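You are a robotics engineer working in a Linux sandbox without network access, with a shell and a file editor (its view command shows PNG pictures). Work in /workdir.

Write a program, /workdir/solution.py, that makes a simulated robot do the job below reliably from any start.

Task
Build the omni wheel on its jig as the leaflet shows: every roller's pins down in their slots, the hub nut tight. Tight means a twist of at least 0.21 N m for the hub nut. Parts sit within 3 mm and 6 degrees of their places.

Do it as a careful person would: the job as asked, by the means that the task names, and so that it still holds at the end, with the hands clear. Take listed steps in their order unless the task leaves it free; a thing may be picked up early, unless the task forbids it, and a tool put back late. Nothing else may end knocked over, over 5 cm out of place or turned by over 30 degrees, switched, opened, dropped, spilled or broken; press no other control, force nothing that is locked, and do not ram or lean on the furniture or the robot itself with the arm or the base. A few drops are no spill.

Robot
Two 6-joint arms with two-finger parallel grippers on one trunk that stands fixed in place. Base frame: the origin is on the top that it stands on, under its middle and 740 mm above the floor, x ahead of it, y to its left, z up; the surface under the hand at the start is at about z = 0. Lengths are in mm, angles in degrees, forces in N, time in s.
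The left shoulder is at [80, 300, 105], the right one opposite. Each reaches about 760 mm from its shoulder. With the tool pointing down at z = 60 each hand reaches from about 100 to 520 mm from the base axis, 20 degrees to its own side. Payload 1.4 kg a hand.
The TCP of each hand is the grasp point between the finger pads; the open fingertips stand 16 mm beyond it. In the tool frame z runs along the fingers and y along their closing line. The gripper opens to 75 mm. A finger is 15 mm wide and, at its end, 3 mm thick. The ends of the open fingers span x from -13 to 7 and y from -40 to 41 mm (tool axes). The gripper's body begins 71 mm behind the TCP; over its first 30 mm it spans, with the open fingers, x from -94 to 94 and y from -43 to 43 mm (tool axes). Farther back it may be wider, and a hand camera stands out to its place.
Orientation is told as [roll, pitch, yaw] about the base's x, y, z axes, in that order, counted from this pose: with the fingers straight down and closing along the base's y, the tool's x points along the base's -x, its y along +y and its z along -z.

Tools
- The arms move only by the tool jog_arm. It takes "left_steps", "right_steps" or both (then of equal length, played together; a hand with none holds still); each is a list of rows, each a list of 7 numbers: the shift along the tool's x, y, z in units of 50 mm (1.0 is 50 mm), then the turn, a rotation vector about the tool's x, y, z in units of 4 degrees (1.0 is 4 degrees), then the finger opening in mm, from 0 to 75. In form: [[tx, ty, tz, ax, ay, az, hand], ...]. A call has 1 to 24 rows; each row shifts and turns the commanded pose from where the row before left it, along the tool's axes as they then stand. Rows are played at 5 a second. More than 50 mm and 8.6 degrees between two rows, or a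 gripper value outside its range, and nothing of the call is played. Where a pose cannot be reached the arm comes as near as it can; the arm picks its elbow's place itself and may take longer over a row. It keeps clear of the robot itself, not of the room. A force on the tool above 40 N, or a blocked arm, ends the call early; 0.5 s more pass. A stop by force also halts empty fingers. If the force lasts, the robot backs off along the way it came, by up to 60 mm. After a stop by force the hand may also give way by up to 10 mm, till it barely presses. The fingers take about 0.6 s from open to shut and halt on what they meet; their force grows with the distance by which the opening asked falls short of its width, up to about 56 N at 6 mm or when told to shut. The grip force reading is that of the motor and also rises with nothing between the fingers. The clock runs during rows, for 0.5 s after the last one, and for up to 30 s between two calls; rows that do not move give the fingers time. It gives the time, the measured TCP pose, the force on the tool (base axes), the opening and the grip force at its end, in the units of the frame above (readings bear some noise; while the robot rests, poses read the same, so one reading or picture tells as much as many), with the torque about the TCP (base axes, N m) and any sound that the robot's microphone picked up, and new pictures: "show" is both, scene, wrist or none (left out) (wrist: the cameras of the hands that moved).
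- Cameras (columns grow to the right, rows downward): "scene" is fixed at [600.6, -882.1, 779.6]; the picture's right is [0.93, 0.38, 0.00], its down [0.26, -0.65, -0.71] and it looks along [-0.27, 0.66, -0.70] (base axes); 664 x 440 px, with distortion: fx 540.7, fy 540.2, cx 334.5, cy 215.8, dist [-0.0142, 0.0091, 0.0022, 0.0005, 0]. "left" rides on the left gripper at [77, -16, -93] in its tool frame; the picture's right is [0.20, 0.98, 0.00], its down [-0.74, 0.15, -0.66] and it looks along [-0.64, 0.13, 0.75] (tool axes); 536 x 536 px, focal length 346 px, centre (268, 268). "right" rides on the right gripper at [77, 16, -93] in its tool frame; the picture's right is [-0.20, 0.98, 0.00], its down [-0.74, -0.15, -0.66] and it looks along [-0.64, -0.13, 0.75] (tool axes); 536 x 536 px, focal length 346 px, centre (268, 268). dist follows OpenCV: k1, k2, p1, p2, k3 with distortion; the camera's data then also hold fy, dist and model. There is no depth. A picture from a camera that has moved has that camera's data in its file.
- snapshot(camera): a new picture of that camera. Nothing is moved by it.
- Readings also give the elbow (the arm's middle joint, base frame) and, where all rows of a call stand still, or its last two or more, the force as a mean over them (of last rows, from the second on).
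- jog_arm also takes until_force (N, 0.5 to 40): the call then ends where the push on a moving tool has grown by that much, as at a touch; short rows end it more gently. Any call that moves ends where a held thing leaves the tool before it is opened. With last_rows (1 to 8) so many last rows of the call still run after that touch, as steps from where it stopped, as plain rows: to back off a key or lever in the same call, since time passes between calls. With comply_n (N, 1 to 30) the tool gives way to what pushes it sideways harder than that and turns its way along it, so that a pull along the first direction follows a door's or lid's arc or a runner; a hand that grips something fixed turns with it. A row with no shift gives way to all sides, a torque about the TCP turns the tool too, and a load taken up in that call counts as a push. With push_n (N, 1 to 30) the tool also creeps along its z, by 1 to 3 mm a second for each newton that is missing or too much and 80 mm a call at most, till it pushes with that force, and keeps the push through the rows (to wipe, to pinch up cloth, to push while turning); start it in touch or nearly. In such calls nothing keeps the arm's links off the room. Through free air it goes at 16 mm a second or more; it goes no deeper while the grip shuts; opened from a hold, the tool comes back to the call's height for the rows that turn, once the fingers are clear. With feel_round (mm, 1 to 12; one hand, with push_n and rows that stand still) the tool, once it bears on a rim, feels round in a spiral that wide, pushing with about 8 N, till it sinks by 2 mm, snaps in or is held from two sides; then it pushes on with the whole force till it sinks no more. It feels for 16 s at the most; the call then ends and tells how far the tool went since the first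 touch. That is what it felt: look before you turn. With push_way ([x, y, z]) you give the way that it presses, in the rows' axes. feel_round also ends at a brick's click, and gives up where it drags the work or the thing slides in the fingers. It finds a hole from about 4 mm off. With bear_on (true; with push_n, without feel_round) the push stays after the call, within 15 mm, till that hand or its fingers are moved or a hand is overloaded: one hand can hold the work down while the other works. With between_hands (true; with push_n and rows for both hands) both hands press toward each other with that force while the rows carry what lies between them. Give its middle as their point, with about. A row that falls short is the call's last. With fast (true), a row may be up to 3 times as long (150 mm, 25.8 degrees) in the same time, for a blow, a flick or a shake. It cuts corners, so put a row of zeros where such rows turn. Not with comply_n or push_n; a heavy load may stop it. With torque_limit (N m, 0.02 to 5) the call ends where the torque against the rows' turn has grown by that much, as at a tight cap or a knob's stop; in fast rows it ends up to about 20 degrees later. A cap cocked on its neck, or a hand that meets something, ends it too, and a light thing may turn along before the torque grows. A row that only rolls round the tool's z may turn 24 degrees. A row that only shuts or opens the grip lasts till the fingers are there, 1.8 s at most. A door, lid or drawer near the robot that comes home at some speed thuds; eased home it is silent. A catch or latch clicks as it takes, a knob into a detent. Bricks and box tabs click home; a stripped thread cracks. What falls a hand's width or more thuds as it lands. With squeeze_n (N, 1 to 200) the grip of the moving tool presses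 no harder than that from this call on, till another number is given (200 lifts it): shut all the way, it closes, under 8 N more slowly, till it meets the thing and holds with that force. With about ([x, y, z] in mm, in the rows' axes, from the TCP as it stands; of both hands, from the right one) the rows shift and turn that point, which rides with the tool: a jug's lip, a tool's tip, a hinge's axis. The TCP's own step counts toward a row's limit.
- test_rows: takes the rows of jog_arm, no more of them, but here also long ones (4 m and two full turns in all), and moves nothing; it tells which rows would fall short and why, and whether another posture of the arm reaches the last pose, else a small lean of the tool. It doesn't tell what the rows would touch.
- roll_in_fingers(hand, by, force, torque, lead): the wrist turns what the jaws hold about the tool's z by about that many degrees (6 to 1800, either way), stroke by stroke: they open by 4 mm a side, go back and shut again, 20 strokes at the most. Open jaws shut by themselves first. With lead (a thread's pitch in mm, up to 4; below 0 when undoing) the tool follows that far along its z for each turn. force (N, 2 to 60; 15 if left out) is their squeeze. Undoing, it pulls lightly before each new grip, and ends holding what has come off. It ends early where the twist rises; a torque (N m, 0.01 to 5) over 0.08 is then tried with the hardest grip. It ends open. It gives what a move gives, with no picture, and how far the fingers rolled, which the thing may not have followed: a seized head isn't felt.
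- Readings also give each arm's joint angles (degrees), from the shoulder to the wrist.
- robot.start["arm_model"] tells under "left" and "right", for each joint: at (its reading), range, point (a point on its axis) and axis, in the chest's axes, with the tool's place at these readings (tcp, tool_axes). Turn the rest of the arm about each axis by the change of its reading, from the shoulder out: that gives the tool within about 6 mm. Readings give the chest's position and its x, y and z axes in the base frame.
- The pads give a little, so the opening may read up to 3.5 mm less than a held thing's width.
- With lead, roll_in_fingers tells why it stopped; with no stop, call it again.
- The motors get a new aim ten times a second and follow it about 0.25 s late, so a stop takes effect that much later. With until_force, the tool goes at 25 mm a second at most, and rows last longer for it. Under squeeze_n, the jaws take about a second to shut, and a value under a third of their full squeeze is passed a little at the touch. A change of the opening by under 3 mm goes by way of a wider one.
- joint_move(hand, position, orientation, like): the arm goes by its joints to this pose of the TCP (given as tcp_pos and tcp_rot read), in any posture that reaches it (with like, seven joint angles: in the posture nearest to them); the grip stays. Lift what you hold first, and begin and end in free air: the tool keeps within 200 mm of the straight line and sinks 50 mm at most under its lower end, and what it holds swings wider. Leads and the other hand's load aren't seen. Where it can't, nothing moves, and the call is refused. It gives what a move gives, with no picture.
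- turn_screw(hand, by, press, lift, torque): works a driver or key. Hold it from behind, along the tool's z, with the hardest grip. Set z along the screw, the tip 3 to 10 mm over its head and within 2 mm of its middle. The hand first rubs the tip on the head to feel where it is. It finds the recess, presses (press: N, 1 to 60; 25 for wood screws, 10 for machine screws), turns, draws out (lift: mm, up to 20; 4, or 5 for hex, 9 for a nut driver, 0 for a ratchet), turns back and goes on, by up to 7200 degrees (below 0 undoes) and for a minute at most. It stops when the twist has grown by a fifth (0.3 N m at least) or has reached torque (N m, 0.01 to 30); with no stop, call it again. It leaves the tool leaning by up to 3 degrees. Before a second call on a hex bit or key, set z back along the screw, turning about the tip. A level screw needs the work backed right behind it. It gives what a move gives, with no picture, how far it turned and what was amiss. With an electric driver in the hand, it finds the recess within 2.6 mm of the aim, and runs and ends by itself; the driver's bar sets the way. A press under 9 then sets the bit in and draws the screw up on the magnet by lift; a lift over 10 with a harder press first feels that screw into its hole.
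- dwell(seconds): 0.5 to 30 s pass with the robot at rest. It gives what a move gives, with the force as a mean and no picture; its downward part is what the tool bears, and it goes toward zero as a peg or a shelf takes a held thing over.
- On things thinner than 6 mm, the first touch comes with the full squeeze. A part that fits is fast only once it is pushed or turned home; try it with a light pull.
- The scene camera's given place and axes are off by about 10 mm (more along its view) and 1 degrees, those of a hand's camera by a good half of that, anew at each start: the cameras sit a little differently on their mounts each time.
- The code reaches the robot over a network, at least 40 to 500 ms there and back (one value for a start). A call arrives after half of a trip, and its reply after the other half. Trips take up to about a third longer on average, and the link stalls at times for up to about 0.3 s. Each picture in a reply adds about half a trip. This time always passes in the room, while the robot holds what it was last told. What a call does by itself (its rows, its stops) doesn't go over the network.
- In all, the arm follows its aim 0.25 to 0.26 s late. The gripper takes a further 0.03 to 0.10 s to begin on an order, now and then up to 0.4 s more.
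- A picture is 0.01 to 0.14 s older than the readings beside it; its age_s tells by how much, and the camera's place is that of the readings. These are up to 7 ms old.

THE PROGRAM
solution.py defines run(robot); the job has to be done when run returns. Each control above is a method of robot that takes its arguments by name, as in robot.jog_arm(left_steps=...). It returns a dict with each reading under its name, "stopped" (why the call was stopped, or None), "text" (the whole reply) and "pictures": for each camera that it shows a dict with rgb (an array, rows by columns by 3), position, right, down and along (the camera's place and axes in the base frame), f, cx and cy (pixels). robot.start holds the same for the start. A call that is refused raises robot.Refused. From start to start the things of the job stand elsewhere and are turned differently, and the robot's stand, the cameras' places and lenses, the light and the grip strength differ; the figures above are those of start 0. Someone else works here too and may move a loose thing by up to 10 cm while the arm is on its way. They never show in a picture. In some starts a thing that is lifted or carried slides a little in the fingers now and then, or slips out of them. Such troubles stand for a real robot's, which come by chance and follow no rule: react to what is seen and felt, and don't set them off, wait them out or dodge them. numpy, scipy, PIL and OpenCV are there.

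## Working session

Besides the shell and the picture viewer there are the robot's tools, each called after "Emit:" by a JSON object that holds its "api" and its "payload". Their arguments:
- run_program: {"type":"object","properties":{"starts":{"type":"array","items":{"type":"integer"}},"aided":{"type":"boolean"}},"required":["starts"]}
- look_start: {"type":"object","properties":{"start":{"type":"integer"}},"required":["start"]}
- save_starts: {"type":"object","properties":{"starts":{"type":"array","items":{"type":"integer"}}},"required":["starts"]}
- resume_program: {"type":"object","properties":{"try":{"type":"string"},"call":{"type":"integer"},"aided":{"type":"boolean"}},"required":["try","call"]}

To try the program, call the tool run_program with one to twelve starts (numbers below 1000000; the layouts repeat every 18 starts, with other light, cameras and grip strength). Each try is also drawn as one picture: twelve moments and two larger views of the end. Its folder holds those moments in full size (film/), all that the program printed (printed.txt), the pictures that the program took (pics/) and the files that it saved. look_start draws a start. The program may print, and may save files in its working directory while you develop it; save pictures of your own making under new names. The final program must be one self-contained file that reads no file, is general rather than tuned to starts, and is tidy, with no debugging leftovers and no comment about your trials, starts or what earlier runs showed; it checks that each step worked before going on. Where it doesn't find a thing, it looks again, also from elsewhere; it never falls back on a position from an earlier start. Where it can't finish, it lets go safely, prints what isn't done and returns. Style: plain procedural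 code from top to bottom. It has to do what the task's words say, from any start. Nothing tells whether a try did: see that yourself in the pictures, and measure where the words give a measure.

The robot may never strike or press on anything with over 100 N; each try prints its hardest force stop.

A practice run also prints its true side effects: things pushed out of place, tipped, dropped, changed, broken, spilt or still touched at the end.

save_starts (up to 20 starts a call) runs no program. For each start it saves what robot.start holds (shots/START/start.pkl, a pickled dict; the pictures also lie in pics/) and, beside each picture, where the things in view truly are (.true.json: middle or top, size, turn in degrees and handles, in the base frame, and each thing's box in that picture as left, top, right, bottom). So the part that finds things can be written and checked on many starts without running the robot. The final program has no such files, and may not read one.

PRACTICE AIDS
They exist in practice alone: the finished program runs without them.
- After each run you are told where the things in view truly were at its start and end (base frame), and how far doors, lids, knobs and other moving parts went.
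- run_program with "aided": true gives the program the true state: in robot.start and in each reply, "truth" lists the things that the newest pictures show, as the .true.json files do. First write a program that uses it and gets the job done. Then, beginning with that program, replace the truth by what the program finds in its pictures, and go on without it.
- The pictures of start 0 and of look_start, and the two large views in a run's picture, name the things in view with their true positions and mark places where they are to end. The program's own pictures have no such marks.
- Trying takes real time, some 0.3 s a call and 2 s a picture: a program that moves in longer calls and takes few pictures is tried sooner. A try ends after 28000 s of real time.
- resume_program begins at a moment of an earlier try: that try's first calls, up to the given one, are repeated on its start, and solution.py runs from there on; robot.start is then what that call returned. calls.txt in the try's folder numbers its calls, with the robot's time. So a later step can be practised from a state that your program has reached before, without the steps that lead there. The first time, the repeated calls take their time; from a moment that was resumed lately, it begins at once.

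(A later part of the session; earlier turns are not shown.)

```bash
cd /workdir; cat src/c_see.py src/d_move.py
```

```text
# ---------------------------------------------------------------- pictures

def colour_gain(picture):
    """Gains that give the bench top its usual blue in this camera's pictures."""
    rgb = picture['rgb'].astype(np.float32)
    blue = (rgb[..., 2] - rgb[..., 0]) / (rgb.sum(2) + 30)
    return np.float32([78, 100, 125]) / np.median(rgb[blue > 0.6 * np.percentile(blue, 92)], 0)


def camera_pose(picture):
    pose = shift(*picture['position'])
    pose[:3, :3] = Rotation.from_matrix(np.c_[picture['right'], picture['down'], picture['along']]).as_matrix()
    return pose


def make_view(picture, gain, pose, hand=None):
    """A picture with its camera and with maps of the colours that matter, each from 0 to 1."""
    rgb = cv2.GaussianBlur(picture['rgb'].astype(np.float32) * gain, (0, 0), 0.6)
    red, green, blue = cv2.split(rgb)
    total = red + green + blue + 15
    bench = np.clip(((blue - red) / total - 0.04) / 0.06, 0, 1)
    orange = np.clip(((red - green) / total - 0.12) / 0.1, 0, 1) * (red - green > 1.25 * (green - blue))
    brass = np.clip(((green - blue) / total - 0.08) / 0.08, 0, 1) * (red - green < 1.25 * (green - blue)) * (red > green)
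    return {'pose': pose, 'hand': hand, 'size': np.array(red.shape[::-1]),
            'focal': np.array([picture['f'], picture.get('fy', picture['f'])]),
            'middle': np.array([picture['cx'], picture['cy']]) - 0.5, 'dist': picture.get('dist', np.zeros(5)),
            'tones': 255 * (rgb / 255) ** 0.7, 'warmth': red - blue, 'bench': bench, 'orange': orange, 'brass': brass,
            'dark': np.clip((215 - total) / 60, 0, 1) * (1 - brass),
            'light': np.clip((total - 270) / 100, 0, 1) * (1 - bench) * (1 - orange),
            'hidden': np.zeros(red.shape, np.uint8)}


def project(view, points):
    """Pixels of points in the base frame; far outside for those that the camera does not face."""
    local = (points - view['pose'][:3, 3]) @ view['pose'][:3, :3]
    x, y = np.moveaxis(local[..., :2] / np.maximum(local[..., 2:], 1), -1, 0)
    k1, k2, p1, p2, k3 = view['dist']
    r2 = np.minimum(x * x + y * y, 1.5)
    radial = 1 + r2 * (k1 + r2 * (k2 + r2 * k3))
    bent = np.stack([x * radial + 2 * p1 * x * y + p2 * (r2 + 2 * x * x),
                     y * radial + 2 * p2 * x * y + p1 * (r2 + 2 * y * y)], -1)
    return np.where(local[..., 2:] > 5, np.clip(bent * view['focal'] + view['middle'], -3000, 3000), -3000)


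def ray_to(view, pixel, z):
    """The point at this height that a pixel shows."""
    (fx, fy), (cx, cy) = view['focal'], view['middle']
    flat = cv2.undistortPoints(np.array([[pixel]], float), np.array([[fx, 0, cx], [0, fy, cy], [0, 0, 1]]),
                               np.array(view['dist'], float))[0, 0]
    ray, eye = view['pose'][:3, :3] @ [*flat, 1], view['pose'][:3, 3]
    return eye + ray * (z - eye[2]) / min(ray[2], -1e-3)


def sample(image, pixels, outside=0.0):
    pixels = np.atleast_3d(pixels) if pixels.ndim == 3 else pixels[None]
    return cv2.remap(image, np.float32(pixels), None, cv2.INTER_LINEAR, borderValue=outside)


def in_sight(view, points, border=4):
    """Which points lie in the picture and not behind the robot."""
    pixels = project(view, points)
    inside = ((pixels > border) & (pixels < view['size'] - 1 - border)).all(-1)
    if len(points):
        in_front = carry(inverse(view['tool']), points)[:, 0] > 8.5 if view['hand'] else False
        inside &= in_front | (sample(view['hidden'], pixels)[0] == 0)
    return inside


def behind(eye, points, solids):
    """Which points are inside one of these solids, or hidden from the eye by one."""
    reach = np.linalg.norm(eye - points, axis=1, keepdims=True)
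    rays = points[:, None] + unit(eye - points)[:, None] * np.minimum(np.arange(0, 500, 12.0), reach - 30)[..., None]
    return distances(rays, np.zeros(rays.shape[1]), solids)[:, 1:].min(1) < 4


def scene_view(picture):
    """The view of the fixed camera with the robot masked."""
    view = make_view(picture, WORLD['gain'], WORLD['scene_fix'] @ camera_pose(picture))
    balls = [(shift(13, 0, 98) @ turn(1, -18.9) @ [0, 0, z, 1], 22) for z in range(0, 500, 20)]
    balls += [((8, 0, 25), 50), ((10, 0, 70), 35), ((-115, 0, 630), 75)]
    for hand in HANDS:
        balls += list(zip(*arm_spheres(hand, posture_now(hand)))) + [((*BASE[hand], z), 50) for z in (30, 90, 150)]
        balls += [(point, 8) for point in carry(tool_now(hand), finger_points(ARM[hand]['opening']))]
    for centre, radius in balls:
        centre = np.array(centre[:3], float)
        size = max(radius + 4, 14) * view['focal'][0] / max((centre - view['pose'][:3, 3]) @ view['pose'][:3, 2], 100)
        cv2.circle(view['hidden'], tuple(np.int32(project(view, centre[None])[0]).tolist()), int(size + 1), 1, -1)
    return view


# ---------------------------------------------------------------- fitting outlines

def edge_offsets(image, pixels, normals, span):
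    """How far along each normal the nearest strong edge lies, and where there is one.

    In a picture of one channel only edges count at which it falls along the normal.
    """
    steps = np.arange(-span - 1, span + 1.01, 0.5)
    along = normals[:, ::-1] * [-1, 1]
    profile = sum(cv2.remap(image, np.float32((pixels + k * along)[:, None] + normals[:, None] * steps[:, None]),
                            None, cv2.INTER_CUBIC, borderMode=cv2.BORDER_REPLICATE) for k in (-1, 0, 1)) / 3
    change = profile[:, :-2] - profile[:, 2:]
    slope = np.linalg.norm(change, axis=2) if image.ndim == 3 else np.maximum(change, 0)
    peak = (slope[:, 1:-1] >= slope[:, 2:]) & (slope[:, 1:-1] > slope[:, :-2])
    best = np.argmax(peak * np.sqrt(slope[:, 1:-1]) * np.exp(-(steps[2:-2] / span) ** 2), 1)
    rows = np.arange(len(pixels))
    a, b, c = (slope[rows, best + k] for k in range(3))
    return steps[2:-2][best] + 0.25 * (a - c) / np.minimum(a - 2 * b + c, -1e-6), peak[rows, best] & (b > 5)


def drawn(view, pose, outline):
    """The outline's points that can be seen: in its own frame, as pixels, and their normals in the picture."""
    points, tangents = outline(pose)
    seen = in_sight(view, carry(pose, points))
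    points, tangents = points[seen], tangents[seen]
    pixels = project(view, carry(pose, points))
    along = project(view, carry(pose, points + 0.2 * tangents)) - pixels
    return points, pixels, unit(along[:, ::-1] * [1, -1])


def fit(view, image, outline, guess, sigma, spans, start=None):
    """Moves a pose till its outline lies on the picture's edges.

    sigma tells how far it may stray from the guess (mm, degrees). Returns the pose and the
    share of the outline that found its edge.
    """
    pose, share = guess if start is None else start, 0.0
    for span in spans:
        points, pixels, normals = drawn(view, pose, outline)
        if len(points) < 12:
            return pose, 0.0
        offsets, found = edge_offsets(image, pixels, normals, span)
        targets, scale = pixels + normals * offsets[:, None], max(0.35, span / 5)
        for _ in range(4):
            trials = np.array([pose] + [pose @ from_step(0.05 * e) for e in np.eye(6)])
            misses = ((project(view, carry(trials, points)) - targets) * normals).sum(-1)
            miss, jacobian = misses[0], (misses[1:] - misses[0]) / 0.05
            weight = found / (scale ** 2 + miss ** 2) * min(1, 60 / len(points))
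            pull = to_step(inverse(guess) @ pose) / np.square(sigma)
            pose = pose @ from_step(-np.linalg.solve((jacobian * weight) @ jacobian.T + np.diag(1 / np.square(sigma)),
                                                     (jacobian * weight) @ miss + pull))
        share = np.mean(found & (np.abs(miss) < 0.9))
    return pose, share


def slide(view, outline, pose, reach, yaws=(0,)):
    """Shifts a pose across the picture, by up to so many pixels, to where most edges run its way."""
    dx, dy = (cv2.Sobel(view['tones'], -1, *order) / 8 for order in ((1, 0), (0, 1)))
    maps = np.array([cv2.GaussianBlur(np.minimum(np.linalg.norm(dx * np.cos(a) + dy * np.sin(a), axis=2), 10), (0, 0), 1.5)
                     for a in np.arange(6, dtype=np.float32) * np.pi / 6])
    maps = np.pad(maps - maps.mean(0), ((0, 0), (reach, reach), (reach, reach)))
    eye, best = view['pose'][:3, 3], (-np.inf, pose)
    for yaw, farther in zip(*grid(yaws, (-0.03, 0, 0.03) if reach > 12 else (0,))):
        trial = shift(*farther * (pose[:3, 3] - eye)) @ pose @ turn(2, yaw)
        points, pixels, normals = drawn(view, trial, outline)
        if len(points) < 12:
            continue
        kinds = np.round(np.arctan2(normals[:, 1], normals[:, 0]) / np.pi * 6).astype(int) % 6
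        marks = list(zip(kinds, np.round(pixels).astype(int)))[::len(points) // 250 + 1]
        score = sum(maps[k, y:y + 2 * reach + 1, x:x + 2 * reach + 1] for k, (x, y) in marks) / len(marks)
        if score.max() > best[0]:
            move = np.array(np.unravel_index(score.argmax(), score.shape))[::-1] - reach
            depth = (carry(trial, points).mean(0) - eye) @ view['pose'][:3, 2]
            best = score.max(), shift(*view['pose'][:3, :2] @ (move * depth / view['focal'])) @ trial
    return best[1]


def shape_edges(kind):
    """Points and tangents along the fixed edges of a shape, and a bitmap of each of its prisms."""
    if kind not in WORLD['edges']:
        lines, bitmaps = [], []
        for corners, z0, z1, shown in SHAPES[kind]:
            after = np.roll(corners, -1, 0)
            sharp = np.maximum(np.hypot(*corners.T), np.hypot(*after.T)) > (20 if 'u' in shown or len(corners) > 48 else 0)
            for letters, z in (('b', z0), ('th', z1)):
                if set(letters) & set(shown):
                    lines += list(zip(at_height(corners[sharp], z), at_height(after[sharp], z)))
            if 'u' in shown:
                bend = (unit(after - corners) * unit(corners - np.roll(corners, 1, 0))).sum(1) < 0.8
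                lines += list(zip(at_height(corners[bend & sharp], z0), at_height(corners[bend & sharp], z1)))
            bitmap = cv2.fillPoly(np.zeros((640, 640), np.uint8), [np.int32(corners * 5 + 320.5)], 1)
            bitmaps.append((cv2.erode(bitmap, np.ones((3, 3), np.uint8)), z0, z1))
        points = [np.linspace(a, b, int(np.linalg.norm(b - a) / 1.8) + 3)[1:-1] for a, b in lines]
        tangents = [np.tile(unit(b - a), (len(p), 1)) for (a, b), p in zip(lines, points)]
        WORLD['edges'][kind] = np.vstack(points), np.vstack(tangents), bitmaps
    return WORLD['edges'][kind]


def unhidden(kind, points, eye):
    """Which points the eye sees past the shape; all in the shape's frame."""
    seen, rays = np.ones(len(points), bool), eye - points
    for bitmap, z0, z1 in shape_edges(kind)[2]:
        if z1 > z0:
            part = (np.linspace(z0 + 0.15, z1 - 0.15, int(min(z1 - z0, 12)) + 3)[:, None] - points[:, 2]) / rays[:, 2]
            cell = np.clip((points[:, :2] + part[..., None] * rays[:, :2]) * 5 + 320.5, 0, 639).astype(int)
            seen &= ~((part > 0.001) & (bitmap[cell[..., 1], cell[..., 0]] > 0)).any(0)
    return seen


def shape_outline(view, kind, screens=()):
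    """Gives for a pose the edges of a plate or the nut that neither it, rollers nor the screens hide."""
    covered = cv2.dilate(view['orange'], np.ones((7, 7), np.uint8))

    def outline(pose):
        eye = (inverse(pose) @ view['pose'])[:3, 3]
        points, tangents, _ = shape_edges(kind)
        for corners, z0, z1, shown in SHAPES[kind]:
            if 's' in shown:
                radius = corners[0, 0]
                angle, side, z = np.arctan2(eye[1], eye[0]), *grid((-1, 1), np.arange(z0 + 1.5, z1 - 1, 1.5))
                angle = angle + side * np.arccos(min(radius / np.hypot(*eye[:2]), 1))
                points = np.vstack([points, np.c_[radius * np.cos(angle), radius * np.sin(angle), z]])
                tangents = np.vstack([tangents, np.tile([0, 0, 1], (len(z), 1))])
        seen = unhidden(kind, points, eye)
        if kind != 'nut':
            seen &= sample(covered, project(view, carry(pose, points)))[0] < 0.5
        for other, place in screens:
            seen &= unhidden(other, carry(inverse(place) @ pose, points), (inverse(place) @ view['pose'])[:3, 3])
        return points[seen], tangents[seen]
    return outline


def roller_outline(view, bare=False):
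    """Gives for a pose the outline of a roller's barrel; of a bare one also the underside of its near end."""
    def outline(pose):
        eye = (inverse(pose) @ view['pose'])[:3, 3]
        x = np.linspace(1.5 - BARREL_HALF, BARREL_HALF - 1.5, 22)
        slope = -2 * (BARREL - BARREL_END) * x / BARREL_HALF ** 2
        radius, facing = BARREL + slope * x / 2, np.arctan2(eye[2], eye[1])
        width = np.arccos(np.clip((radius + slope * (eye[0] - x)) / np.hypot(*eye[1:]), -1, 1))
        curves = [np.c_[x, radius * np.cos(facing + s * width), radius * np.sin(facing + s * width)] for s in (-1, 1)]
        for end in (-BARREL_HALF, BARREL_HALF):
            near = end * (eye[0] - 2 * end) > 0
            arc = facing + np.linspace(-1, 1, 12) + np.pi * (near and bare)
            curves.append(np.c_[np.full(12, end), BARREL_END * np.cos(arc), BARREL_END * np.sin(arc)])
        points, tangents = np.vstack(curves), np.vstack([np.gradient(c, axis=0) for c in curves])
        outward = np.sign((np.cross(tangents, eye - points) * points).sum(1))
        return points, -unit(tangents) * outward[:, None]
    return outline


# ---------------------------------------------------------------- the hand cameras

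FINGER_EDGES = np.array([[[7.1, 2.7, 16], [7.2, 7.5, -11.7]], [[7.2, 7.5, -11.7], [7.4, 26.3, -57.3]],
                         [[-5.6, -0.3, 13.9], [-51.2, 2.3, -37.4]]])


def find_eye(view, tool, opening):
    """Where the hand's camera really sits in the tool's frame, from the fingers in its picture."""
    ends = np.vstack([(FINGER_EDGES + [0, opening / 2, 0]) * [1, side, 1] for side in (-1, 1)])
    eye = inverse(tool) @ view['pose']
    points = carry(inverse(eye), np.vstack([np.linspace(a, b, 26)[3:-3] for a, b in ends]))
    tangents = np.repeat(unit(ends[:, 1] - ends[:, 0]), 20, 0) @ eye[:3, :3]
    dx, dy = (cv2.Sobel(view['tones'], -1, *order) / 8 for order in ((1, 0), (0, 1)))
    strength = cv2.GaussianBlur(np.minimum(np.sqrt((dx ** 2 + dy ** 2).sum(2)), 14), (0, 0), 2)
    steps = np.arange(-15, 15.1, 1.25)
    trials = view['pose'] @ shift(*grid(steps, steps, steps))
    score = sample(strength, project(view, carry(trials, points))).mean(1)
    fits = [fit(view, view['tones'], lambda _: (points, tangents), view['pose'], [6, 6, 6, 0.4, 0.4, 0.4],
                (6, 4, 2, 2), trials[k]) for k in np.argsort(-score)[:16:4]]
    pose, share = max(fits, key=lambda f: f[1])
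    return eye @ inverse(pose) @ view['pose'], share


def hand_view(picture, hand):
    """The view of a hand's camera, placed by the arm's posture, with its gripper masked."""
    arm, tool = ARM[hand], tool_now(hand)
    view = make_view(picture, arm['gain'], tool @ arm['eye'], hand)
    view['tool'] = tool
    tip = [[7.3, -0.5, 17], [7.3, 3, 17], [-6, -0.5, 15], [-6, 3, 15]]
    knee = [[7.3, -0.5, -12], [7.3, 7.8, -12], [-29, -0.5, -12], [-29, 7.8, -12]]
    root = [[7.3, -0.5, -62], [7.3, 29, -62], [-72, 2, -62], [-72, 29, -62]]
    hulls = [(np.array(part) + [0, arm['opening'] / 2, 0]) * [1, side, 1] for part in (tip + knee, knee + root) for side in (-1, 1)]
    hulls.append(np.stack(grid((-96, 12), (-60, 60), (-63, -90)), 1))
    for hull in hulls:
        cv2.fillConvexPoly(view['hidden'], cv2.convexHull(np.int32(project(view, carry(tool, hull)))), 1)
    view['hidden'] = cv2.dilate(view['hidden'], np.ones((5, 5), np.uint8))
    return view


# ---------------------------------------------------------------- searching the bench

def match(view, centre, reach, step, marks, yaws):
    """Best places for a pattern of marks (map, height, points, weight) near a centre: (score, pose)."""
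    pad = int(max(np.hypot(*mark[2].T).max() for mark in marks) / step) + 2
    count = int(reach / step)
    x, y = np.meshgrid(*(c + np.arange(-count - pad, count + pad + 1) * step for c in centre[:2]))
    score = np.zeros((len(yaws), 2 * count + 1, 2 * count + 1), np.float32)
    for name, z, points, weight in marks:
        signed = (2 * view[name] - 1) * (view['hidden'] == 0)
        top = sample(np.float32(signed), project(view, np.dstack([x, y, np.full(x.shape, z)])))
        for k, yaw in enumerate(yaws):
            cells = np.round(points @ turn(2, yaw)[:2, :2].T / step).astype(int) + pad
            kernel = np.zeros((2 * pad + 1, 2 * pad + 1), np.float32)
            np.add.at(kernel, (cells[:, 1], cells[:, 0]), weight / len(points))
            score[k] += cv2.matchTemplate(top, kernel, cv2.TM_CCORR)
    best, found = score.max(0) / sum(abs(mark[3]) for mark in marks), []
    for _ in range(5):
        row, column = np.unravel_index(best.argmax(), best.shape)
        place = shift(x[row + pad, column + pad], y[row + pad, column + pad], 0)
        found.append((best.max(), place @ turn(2, yaws[score[:, row, column].argmax()])))
        cv2.circle(best, (int(column), int(row)), int(50 / step), -1, -1)
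    return found


def plate_marks(kind):
    points = np.stack(grid(np.arange(-66, 67, 2), np.arange(-66, 67, 2)), 1)
    depth = np.array([cv2.pointPolygonTest(np.float32(star(False)), (x, y), True) for x, y in points])
    spokes, between = points[depth > 1], points[(depth < -4) & (np.hypot(*points.T) < 62)]
    if kind == 'hub':
        return [('dark', 52, spokes, 1), ('dark', 50, between, -0.7), ('bench', 8, ring(45, 40), -0.7),
                ('bench', 0, ring(88, 40), 0.3)]
    if kind == 'cover':
        return [('dark', 6, spokes, 1), ('bench', 4, between, 1)]
    return [('light', 20, spokes, 1), ('light', 8, spokes @ turn(2, 36)[:2, :2], 0.5), ('bench', 10, ring(76, 40), 1)]


def on_bench(view, poses, z):
    """Which of these places are in reach and in plain sight, in front of the wall and the leaflet."""
    points = at_height(np.array([pose[:2, 3] for pose in poses]), z)
    near = np.min([np.linalg.norm(points[:, :2] - BASE[hand], axis=1) for hand in HANDS], 0) < 860
    return near & in_sight(view, points) & ~behind(view['pose'][:3, 3], points, room_solids())


def find_plates(view, kind, centre, reach):
    """Likely places of the hub or a plate, the best first."""
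    step = 2.0 if view['hand'] else 3.0
    found = match(view, centre, reach, step, plate_marks(kind), np.arange(0, 72, 6))
    free = on_bench(view, [pose for _, pose in found], 50 if kind == 'hub' else 12)
    return [(score, pose) for (score, pose), ok in zip(found, free) if ok and score > 0.55]


def find_blobs(view, kind):
    """Places of orange or brass patches on the bench, each with its size in rollers or nuts."""
    colour, z, area = (view['orange'], IN_HOLDER, 700) if kind == 'roller' else (view['brass'], 10, 800)
    mask = cv2.morphologyEx(np.uint8(colour > 0.5), cv2.MORPH_CLOSE, np.ones((3, 3) if view['hand'] else (1, 1), np.uint8))
    _, _, stats, centres = cv2.connectedComponentsWithStats(mask, connectivity=4)
    found = []
    for pixels, centre in zip(stats[1:, cv2.CC_STAT_AREA], centres[1:]):
        point = ray_to(view, centre, z)
        depth = (point - view['pose'][:3, 3]) @ view['pose'][:3, 2]
        size = pixels * (depth / view['focal'][0]) ** 2 / area
        around = sample(view['bench'], project(view, at_height(ring(55, 24) + point[:2], 0)), 0.5).mean()
        if pixels > 10 and 0.22 < size < (6 if kind == 'roller' else 2) and around > 0.15:
            found.append((size, shift(*point)))
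    free = on_bench(view, [pose for _, pose in found], z) if found else []
    return [entry for entry, ok in zip(found, free) if ok]


def find_leaflet(view):
    """Score and pose of the leaflet: the middle of its front edge, y pointing to the wall."""
    blur = (2 * int(view['focal'][0] / 110) + 1,) * 2
    view['print'] = np.clip(cv2.blur(view['orange'], blur) * 5, 0, 1)
    view['ink'] = np.clip(cv2.blur(1 - np.maximum(view['light'], view['bench']), blur) * 2, 0, 1)
    view['paper'] = cv2.dilate(view['light'], np.ones((3, 3), np.uint8))
    row, gutters = np.linspace(-195, 195, 27), [-198, -100, 0, 198]
    marks = [('bench', -25, row, 2), ('paper', 8, row, 1), ('paper', 115, row, 1), ('paper', 250, row[13:], 0.5),
             ('paper', 60, gutters, 0.7), ('paper', 175, gutters, 0.7), ('ink', 165, [-148, -50], 0.7),
             ('ink', 58, [-148, 48, 146], 1), ('print', 58, [48, 125, 170], 1.5), ('print', 170, [-50, 146], 1),
             ('print', 170, [-148, 48], -0.5), ('paper', 150, [-232, 232], -0.7), ('paper', 295, row, -0.5)]
    marks = [(name, max(z, 0), np.c_[x, np.full(len(x), 0.51 * z if z > 0 else z)], weight) for name, z, x, weight in marks]
    _, rough = match(view, (350, 0), 650, 9.0, marks, np.arange(0, 360, 4))[0]
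    return match(view, rough[:2, 3], 40, 3.0, marks, heading(rough) + np.arange(-8, 9))[0]


# ---------------------------------------------------------------- moving

FRICTION = np.array([0.3, 0.75, 0.55, 0.35, 0.3, 0.3])    # how far each joint trails its aim
SHAKE = (1, -0.85, 0.7, -0.55, 0.4, -0.25, 0.1, 0)
ALL_JOINTS, WRIST, SHOULDER_AND_WRIST = [0, 1, 2, 3, 4, 5], [3, 4, 5], [1, 3, 4, 5]


def read_pose(reply, hand):
    pose = shift(*reply[hand + '_tcp_pos'])
    pose[:3, :3] = Rotation.from_euler('xyz', reply[hand + '_tcp_rot'], degrees=True).as_matrix()
    return pose @ DOWN


def note(reply):
    """Takes over the readings of a reply."""
    for hand in HANDS:
        angles = np.delete(reply[hand + '_joint angles'], 2) - [0, 0, 0, 0, 90, 0]
        signs = [-1, 1, 1, 1, -1, -1] if hand == 'left' else 1
        ARM[hand]['motors'] = 0.7 * angles * signs + 0.3 * np.nan_to_num(posture_for(hand, read_pose(reply, hand)))
        ARM[hand]['opening'] = reply[hand + '_opening']
        ARM[hand]['force'] = np.array(reply[hand + '_wrist_force'])  #DBG
    WORLD['time'] = reply['time']  #DBG


def take_aim(reply, hand):
    """After a stop the robot's aim is the pose that it measured."""
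    ARM[hand]['aim'] = posture_for(hand, read_pose(reply, hand))


def play(robot, hand, aims, opening=None, **options):
    """Plays motor aims, each in one row or as many as it needs. Tells whether all were played."""
    arm = ARM[hand]
    if opening is not None:
        arm['grip'] = float(opening)
    path = [arm['aim']]
    for aim in np.clip(aims, LIMITS[hand][0] + 0.3, LIMITS[hand][1] - 0.3):
        probe = tool_at(hand, np.linspace(path[-1], aim, 7))
        steps = 6 * np.array([to_step(inverse(a) @ b) for a, b in zip(probe, probe[1:])])
        count = max(np.linalg.norm(steps[:, :3], axis=1).max() / 44, np.linalg.norm(steps[:, 3:], axis=1).max() / 7.8,
                    np.abs(aim - path[-1]).max() / 9)
        path += list(np.linspace(path[-1], aim, int(count) + 2)[1:])
    poses = tool_at(hand, np.array(path))
    rows = [(to_step(inverse(a) @ b) / [50, 50, 50, 4, 4, 4]).tolist() + [arm['grip']] for a, b in zip(poses, poses[1:])]
    for first in range(0, len(rows), 24):
        reply = robot.jog_arm(**{hand + '_steps': rows[first:first + 24]}, **options)
        note(reply)
        if reply['stopped'] or any('out of reach' in key for key in reply):
            log('STOP', reply['stopped'], [k for k in reply if 'reach' in k], reply['text'][:600])  #DBG
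            take_aim(reply, hand)
            return False
    arm['aim'] = path[-1]
    return True


def glide(robot, hand, corners, opening=None, shake=None, **options):
    """Goes through these postures, each joint aimed as far ahead as its friction holds it back."""
    arm = ARM[hand]
    here, aims = arm['motors'], []
    for corner in corners:
        goal = corner - arm['offset']
        lead = FRICTION * np.clip((goal - here) / 0.06, -1, 1)
        aims += [here + 0.8 * lead] * (not aims) + [goal + lead]
        here = goal
    if shake is None:
        aims += [aims[-1], aims[-1], here]
    else:
        aims += [np.where(shake > 0, here + shake * k, aims[-1] if i < 2 else here) for i, k in enumerate(SHAKE)]
    before = arm['motors']  #DBG
    done = play(robot, hand, aims, opening, **options)
    MOVES.append((hand, before, corners[-2] - arm['offset'] if len(corners) > 1 else before, here, arm['motors'], shake, arm['held'] and arm['held']['kind']))  #DBG
    return done


def straight(hand, goal, step=12):
    """Postures along the straight line from the tool's pose to the goal, as far as the arm gets."""
    start = tool_now(hand)
    way = to_step(inverse(start) @ goal)
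    count = int(max(np.linalg.norm(way[:3]), 3 * np.linalg.norm(way[3:])) / step) + 1
    postures = posture_for(hand, np.array([start @ from_step(way * (k + 1) / count) for k in range(count)]))
    return list(postures[np.logical_and.accumulate(slack(hand, postures) > 0.5)])


def move(robot, hand, goal, opening=None, **options):
    """Goes straight to a pose. Tells whether it got there."""
    postures = straight(hand, goal)
    if not postures:
        return False
    return glide(robot, hand, postures, opening, **options) and np.allclose(tool_at(hand, postures[-1]), goal, atol=0.1)


def solve(hand, target, point, joints, tilt_weight=0.05):
    """The posture, differing in these joints only, that brings a frame on the tool to the target."""
    posture, weights = posture_now(hand), np.array([1, 1, 1, tilt_weight, tilt_weight, 0.6])
    start = posture.copy()
    for _ in range(3):
        trials = np.vstack([posture, posture + 0.05 * np.eye(6)[joints]])
        misses = np.array([to_step(pose) for pose in inverse(target) @ tool_at(hand, trials) @ point]) * weights
        if joints == WRIST:
            misses[:, 2] *= 0.05
        jacobian = (misses[1:] - misses[0]) / 0.05
        posture[joints] -= np.linalg.solve(jacobian @ jacobian.T + 0.01 * np.eye(len(joints)),
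                                           jacobian @ misses[0] + 0.01 * (posture - start)[joints])
    return posture


def set_grip(robot, hand, opening, rows=2, **options):
    return play(robot, hand, [ARM[hand]['aim']] * rows, opening, **options)


def travel(robot, hand, goal, opening=None):
    """Goes to a posture by a free path, with the other arm out of the way. Tells whether it got there."""
    width = ARM[hand]['opening'] if opening is None else max(opening, ARM[hand]['opening'])
    way = find_way(hand, goal, width)
    log('travel', hand, goal.round(), 'no way' if way is None else len(way))  #DBG
    ARM[hand]['parked'] = False
    return way is not None and glide(robot, hand, way, opening)


def park(robot, hand, elsewhere=False):
    """Folds an arm away where it hides least of the work from the fixed camera."""
    arm = ARM[hand]
    if arm['parked'] and not elsewhere:
        return
    now, work = posture_now(hand), WORLD['leaflet'] @ shift(0, -200, 0)
    swing, roll = grid(np.arange(-140, 141, 10), (-80, 0, 80))
    postures = np.c_[swing, np.tile([-18, 110, 78, 0], (len(swing), 1)), roll]
    centres, radii = arm_spheres(hand, postures)
    spots = carry(work, at_height(np.stack(grid(np.arange(-400, 401, 80), np.arange(-240, 161, 80)), 1), 10))
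    rays = unit(spots - WORLD['camera'])
    misses = np.linalg.norm(np.cross((centres - WORLD['camera'])[:, :, None], rays), axis=-1)
    hides = (misses < radii[:, None] + 25).any(1).sum(1)
    body, fingers = (gap.min(1) for gap in gaps(hand, postures, 75, obstacles(hand), loaded=True))
    crowding = np.maximum(420 - apart(tool_at(hand, postures), work), 0) / 12
    cost = hides + crowding + np.abs(postures - now).sum(1) / 60 + 2 * np.maximum(45 - np.minimum(body, fingers), 0)
    cost += 100 * elsewhere * (np.abs(swing - now[0]) < 35)
    for k in np.argsort(cost)[:8]:
        if travel(robot, hand, postures[k]):
            break
    arm['parked'] = True
```

```bash
cd /workdir; cat src/e_look.py src/f_plan.py
```

```text
# ---------------------------------------------------------------- looking

def look(robot, hand):
    return hand_view(robot.snapshot(camera=hand)['pictures'][hand], hand)


def look_at(robot, hand, point, distance=210, roll=None):
    """Brings a hand's camera over a point and gives its view, or None."""
    park(robot, HANDS[hand == 'left'])
    eye = ARM[hand]['eye']
    ray = eye[:3, :3] @ unit(np.array([0, -0.42, 1]))
    spin, tilt, far = grid(np.arange(-108, 109, 18), np.arange(-24, 65, 8), distance * np.array([1, 1.25, 1.6]))
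    turns = turn(2, azimuth(hand, point)) @ turn(1, -tilt) @ DOWN @ turn(2, spin)
    postures = posture_for(hand, shift(*point) @ turns @ shift(*-(eye[:3, 3] + ray * far[:, None]).T))
    cost = np.degrees(np.arccos(-(turns[:, :3, :3] @ ray)[:, 2])) + 40 * (far / distance - 1)
    cost += 0.1 * np.abs(postures - posture_now(hand)).max(1) if roll is None else 0.6 * np.abs(spin - roll)
    order = [k for k in np.argsort(cost) if slack(hand, postures[k]) > 4][:150]
    if order:
        body, fingers = gaps(hand, postures[order], 75, obstacles(hand))
        free = (np.minimum(body, fingers).min(1) > 22) & (fingers[:, 0] > (45 if WORLD['wheel'] is not None else 59))
        for k in np.array(order)[free][:6]:
            if not behind((tool_at(hand, postures[k]) @ eye)[:3, 3], np.array([point], float), room_solids())[0]:
                if travel(robot, hand, postures[k]):
                    return look(robot, hand)
    return None


def nearer_hands(point):
    return sorted(HANDS, key=lambda hand: abs(np.linalg.norm(np.subtract(point[:2], BASE[hand])) - 300))


def fit_shape(view, kind, guess, rough=False, screens=()):
    """Pose of the hub, a plate or the nut near a guess, or None."""
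    outline = shape_outline(view, kind, screens)
    sigma = [10, 10, 10, 3, 3, 0.1 if kind == 'nut' else 6]
    start = slide(view, outline, guess, 36 if rough else 12, (-4, 0, 4) if rough and kind != 'nut' else (0,))
    pose, share = fit(view, view['tones'], outline, guess, sigma, (6, 4, 2, 2) if rough else (4, 2, 2), start)
    count = len(drawn(view, pose, outline)[0])
    sketch(view, pose, outline, f'{kind} {share:.2f} {count}')  #DBG
    return pose if share > 0.6 and count > (40 if kind == 'nut' else 120) else None


def fit_roller(view, guess, sigma, bare=False, spans=(10, 6, 3, 2)):
    """Pose of a roller near a guess, and the share of its outline that fits."""
    outline = roller_outline(view, bare)
    pose, share = fit(view, view['warmth'], outline, guess, sigma, spans)
    return pose, share * min(len(drawn(view, pose, outline)[0]) / 45, 1)


def top_of_wheel():
    """The topmost plate on the jig, and its place on the wheel."""
    stage = WORLD['stage']
    return stage, {'hub': np.eye(4), 'middle': shift(0, 0, HUB_FACE) @ turn(2, 36),
                   'cover': shift(0, 0, HUB_FACE + MIDDLE_FACE) @ turn(2, 36)}[stage]


def see_wheel(view, screens=()):
    """Measures the wheel in a view. Gives its pose, or None."""
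    kind, place = top_of_wheel()
    for rough in (False, True):
        pose = fit_shape(view, kind, WORLD['wheel'] @ place, rough, screens)
        if pose is not None:
            wheel = pose @ inverse(place)
            WORLD['wheel'] = level(wheel, 0)
            return wheel
    return None


def on_wheel(pose):
    return WORLD['wheel'] is not None and apart(pose, WORLD['wheel']) < RIM + 8


def scan(view, kinds):
    """Renews the list of loose things of these kinds from a view; the fixed camera's are only hints."""
    eye, sure = view['pose'][:3, 3], view['hand'] is not None
    centre, reach = (ray_to(view, (268, 130), 0), 220) if sure else ((380, 0), 620)
    for kind in kinds:
        found = []
        if kind in ('middle', 'cover'):
            places = [pose for _, pose in find_plates(view, kind, centre, reach) if not on_wheel(pose)][:2]
            places = [fit_shape(view, kind, pose, rough=True) if sure else pose for pose in places]
            found = [pose for pose in places if pose is not None][:1]
        for size, place in find_blobs(view, kind) if kind in ('roller', 'nut') else []:
            raised_place = shift(*ray_to(view, project(view, place[None, :3, 3])[0], 65))
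            if (on_wheel(raised_place) and WORLD['seated']) or (sure and np.linalg.norm(place[:3, 3] - eye) > 420):
                continue
            if sure and kind == 'nut':
                place = fit_shape(view, kind, level(place, 0), rough=True)
            elif sure:
                fits = [fit_roller(view, place @ turn(2, yaw), [8, 8, 6, 0.1, 3, 30], spans=(12, 8, 5, 3, 2)) for yaw in range(0, 180, 36)]
                place, share = max(fits, key=lambda f: f[1])
                sketch(view, place, roller_outline(view), f'r{share:.2f}')  #DBG
                place = place if share > 0.7 and abs(place[2, 3] - 14) < 16 else None
            if place is not None:
                found.append(place if sure else level(place, IN_HOLDER * (kind == 'roller')))
        merge(view, kind, found)


def merge(view, kind, found):
    """Puts what a view showed of one kind in place of what was known of it there."""
    sure, kept = view['hand'] is not None, []
    for thing in WORLD['loose']:
        if thing['kind'] == kind:
            near = [pose for pose in found if apart(pose, thing['pose']) < (22 if kind == 'roller' else 35)]
            if near and thing['sure'] and not sure:
                found = [pose for pose in found if pose is not near[0]]
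            else:
                points = at_height(ring(20, 6) + thing['pose'][:2, 3], 14)
                close = not sure or np.linalg.norm(points[0] - view['pose'][:3, 3]) < 330
                if near or (found and sure and kind != 'roller') or (close and in_sight(view, points).all()):
                    continue
        kept.append(thing)
    WORLD['loose'] = kept + [{'kind': kind, 'pose': pose, 'sure': sure, 'failed': 0} for pose in found]
    if sure and kind == 'roller':
        for pose in found:
            if any(40 < apart(pose, other) < 52 and abs((inverse(pose) @ other)[0, 3]) < 5 for other in found):
                WORLD['cradles'] = [c for c in WORLD['cradles'] if apart(c, pose) > 30] + [level(pose, 0)]


def survey(robot, kinds, elsewhere=False):
    """Parks the arms and looks over the bench with the fixed camera."""
    for hand in HANDS:
        park(robot, hand, elsewhere)
    view = scene_view(robot.snapshot(camera='scene')['pictures']['scene'])
    scan(view, kinds)
    return view


def sweep_spots(view):
    """Points that cover the bench, first those that the fixed camera cannot see and those near the middle."""
    x, y = grid(np.arange(-540, 541, 180), np.arange(-520, 0, 160))
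    spots = carry(WORLD['leaflet'], np.c_[x, y + 0, np.full(len(x), 15)])
    spots = np.vstack([spots, carry(WORLD['leaflet'], np.array([[x, 50, 15] for x in (-500, -320, 320, 500)], float))])
    hidden = np.array([1 - in_sight(view, at_height(ring(55, 12) + spot[:2], 30)).mean() for spot in spots])
    cost = np.linalg.norm(spots - carry(WORLD['leaflet'], np.array([[0, -200, 15.0]])), axis=1) - 250 * hidden
    reach = np.min([np.linalg.norm(spots[:, :2] - BASE[hand], axis=1) for hand in HANDS], 0)
    return [spots[k] for k in np.argsort(cost) if 120 < reach[k] < 780]


def find_wheel(robot):
    """Finds the hub on its jig, first with the fixed camera, else with the hands' cameras."""
    scene = survey(robot, ())
    WORLD['leaflet'] = find_leaflet(scene)[1]
    hints = [pose for _, pose in find_plates(scene, 'hub', (380, 0), 620)]
    for spot in [pose[:3, 3] + [0, 0, 40] for pose in hints] + sweep_spots(scene):
        for hand in nearer_hands(spot):
            view = look_at(robot, hand, spot, 300)
            if view is not None:
                for _, place in find_plates(view, 'hub', spot, 220)[:2]:
                    pose = fit_shape(view, 'hub', place, rough=True)
                    if pose is not None and abs(pose[2, 3]) < 25:
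                        WORLD['wheel'] = level(pose, 0)
                        calibrate(robot, hand)
                        if hints and apart(hints[0], WORLD['wheel']) < 70:
                            rays = [[pose[:3, 3] + [0, 0, 45] - WORLD['camera']] for pose in (WORLD['wheel'], hints[0])]
                            fix = Rotation.align_vectors(*rays)[0].as_rotvec(degrees=True)
                            WORLD['scene_fix'] = shift(*WORLD['camera']) @ from_step(np.r_[0, 0, 0, fix]) @ shift(*-WORLD['camera'])
                            scene['pose'] = WORLD['scene_fix'] @ scene['pose']
                            WORLD['leaflet'] = find_leaflet(scene)[1]
                        scan(scene, ('roller', 'middle', 'cover', 'nut'))
                        return
                break
    raise RuntimeError('the hub was not found')


def calibrate(robot, hand):
    """Learns how far the joints are from their readings, by looking at the wheel from several sides."""
    arm, sights = ARM[hand], []
    if arm['calibrated']:
        return
    first = np.copysign(90, posture_now(hand)[5])
    for roll, distance in ((first, 170), (first / 3, 210), (-first / 3, 160), (-first, 190)):
        view = look_at(robot, hand, WORLD['wheel'][:3, 3] + [0, 0, HUB_FACE], distance, roll)
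        wheel = view and see_wheel(view)
        if wheel is not None:
            sights.append((arm['motors'], arm['eye'] @ inverse(view['pose']) @ wheel @ shift(0, 0, HUB_FACE)))

    def misses(x):
        face = WORLD['wheel'] @ shift(x[6], x[7], HUB_FACE) @ turn(2, x[8])
        errors = [to_step(inverse(face) @ tool_at(hand, motors + x[:6]) @ seen) / [1, 1, 1, 0.4, 0.4, 0.4] for motors, seen in sights]
        return np.concatenate(errors + [x[:6] / [0.1, 1.5, 1.5, 2, 2, 2], x[6:] / 30])

    x = least_squares(misses, np.zeros(9)).x
    log('calib', hand, x, np.array(misses(x)[:-9]).reshape(-1, 6))  #DBG
    arm['offset'], arm['calibrated'] = x[:6], True
    WORLD['wheel'] = WORLD['wheel'] @ shift(x[6], x[7], 0) @ turn(2, x[8])


def find_loose(robot, kind):
    """The loose things of a kind, each seen from close by. Searches if none is known."""
    def known():
        return [thing for thing in WORLD['loose'] if thing['kind'] == kind]

    def inspect(spot):
        for hand in nearer_hands(spot):
            view = look_at(robot, hand, spot, 230)
            if view is not None:
                return scan(view, (kind,))

    spots = None
    for attempt in range(40):
        while any(not thing['sure'] for thing in known()):
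            hints = [thing for thing in known() if not thing['sure']]
            group = [thing['pose'][:3, 3] for thing in hints if apart(thing['pose'], hints[0]['pose']) < 200]
            inspect(np.mean(group, 0) if len(group) > 2 and not hints[0]['failed'] else group[0])
            hints[0]['failed'] += 1
            WORLD['loose'] = [thing for thing in WORLD['loose'] if thing['sure'] or thing['failed'] < 2]
        if known():
            return known()
        if attempt < 2:
            spots = sweep_spots(survey(robot, (kind,), elsewhere=attempt == 1))
        elif spots:
            inspect(spots.pop(0))
    raise RuntimeError(f'no loose {kind} was found')


# ---------------------------------------------------------------- choosing grips

WIDTH = {'roller': 2 * BARREL, 'middle': 26.0, 'cover': 34.8, 'nut': 2 * NUT_RADIUS}
SQUEEZE = {'roller': 30, 'middle': 35, 'cover': 30, 'nut': 25}


def holds(kind):
    """Ways to hold a thing: its poses in the tool's frame, and a cost for each."""
    if kind == 'roller':
        slant = np.arange(-10, 36, 5.0)
        return shift(-1, 0, 10) @ DOWN @ turn(1, slant), np.abs(slant) / 5
    slant, spin = grid(np.arange(0, 56, 5), np.arange(0, 72, 12) if kind != 'nut' else [0])
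    floor = {'middle': MIDDLE_FACE + 1, 'cover': 10.3, 'nut': 4.0}[kind]
    x = 1 + slant / 15
    height = floor + (7 - x) * np.sin(np.radians(slant)) + 5 * np.cos(np.radians(slant))
    return shift(x, 0, 11) @ DOWN @ turn(1, slant) @ shift(0, 0, -height) @ turn(2, spin), slant / 5


def spins(kind, free=False):
    """The turns that leave a thing as it is, or all about the vertical; and a cost for each."""
    if kind == 'roller':
        yaw, roll = grid(np.arange(0, 360, 30 if free else 180), np.arange(-36, 37, 12 if free else 4))
        return turn(2, yaw) @ turn(0, roll), np.abs(roll) / 6
    yaw = np.arange(0, 360, 12.0 if free or kind == 'nut' else 72.0)
    return turn(2, yaw), np.zeros(len(yaw))


def grip_costs(hand, kind, place, held, rise, opening, but=None, free=False):
    """For each hold and each turn of a thing at a place: the tool's pose and how awkward it is.

    The hand has to get there, to rise from there and to draw back along its fingers.
    """
    turns, turn_cost = spins(kind, free)
    tools = place @ turns[None] @ inverse(held)[:, None]
    stations = posture_for(hand, np.array([tools, shift(0, 0, rise) @ tools, tools @ shift(0, 0, -28)]))
    room = slack(hand, stations).min(0)
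    ok = room > 2.5
    cost = np.full(room.shape, np.inf)
    if ok.any():
        body, fingers = (gap.min(1) for gap in gaps(hand, stations[0][ok], opening, obstacles(hand, but)))
        cost[ok] = (2.5 * np.maximum(4 - fingers, 0) ** 2 + 0.1 * np.maximum(16 - body, 0) ** 2 + 0.3 * np.maximum(7 - room[ok], 0) ** 2
                    + np.abs(stations[0][ok, 4]) / 15 + np.where((fingers < 0.3) | (body < 3), np.inf, 0))
    return tools, cost + turn_cost


def take_costs(hand, thing):
    kind = thing['kind']
    held, hold_cost = holds(kind)
    tools, cost = grip_costs(hand, kind, resting(thing), held, 22, WIDTH[kind] + 11, thing)
    return tools, cost + hold_cost[:, None]


def resting(thing):
    """A loose thing's pose with the errors of tilt and height taken out, if it lies flat."""
    pose = thing['pose']
    if thing['kind'] != 'roller':
        return level(pose, 0) if lean(pose) < 7 and abs(pose[2, 3]) < 12 else pose
    if pose[2, 3] < 28 and abs(pose[2, 0]) < 0.13:
        return level(pose, IN_HOLDER if any(apart(c, pose) < 10 for c in WORLD['cradles']) else BARREL)
    return upright(pose, np.array([0, 0, 1.0]))


def upright(pose, up):
    """A roller's pose turned about its axis so that its z is as near this direction as can be."""
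    out = pose.copy()
    out[:3, 1] = unit(np.cross(up, pose[:3, 0]))
    out[:3, 2] = np.cross(pose[:3, 0], out[:3, 1])
    return out


def put_rise(kind, place):
    """How far above its place a thing has to start on its way down."""
    return SHAFT_TOP + 6 - place[2, 3] if kind != 'roller' and on_wheel(place) else 22


def put_costs(hand, kind, place, held, but=None):
    return grip_costs(hand, kind, place, held, put_rise(kind, place), WIDTH[kind] + 6, but, free=not on_wheel(place))


def plan_transfer(things, places):
    """The least awkward way to bring one of the things to one of the places: (cost, hand, thing, hold, place)."""
    kind, plans = things[0]['kind'], []
    for hand in HANDS:
        takes = [take_costs(hand, thing)[1].min(1) + 15 * thing['failed'] for thing in things]
        if np.isfinite(takes).any():
            for index, place in enumerate(places):
                put = put_costs(hand, kind, place, holds(kind)[0], things[0] if len(things) == 1 else None)[1].min(1)
                plans += [((take + put).min(), hand, thing, (take + put).argmin(), index) for take, thing in zip(takes, things)]
    return [plan for plan in plans if np.isfinite(plan[0])]
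```

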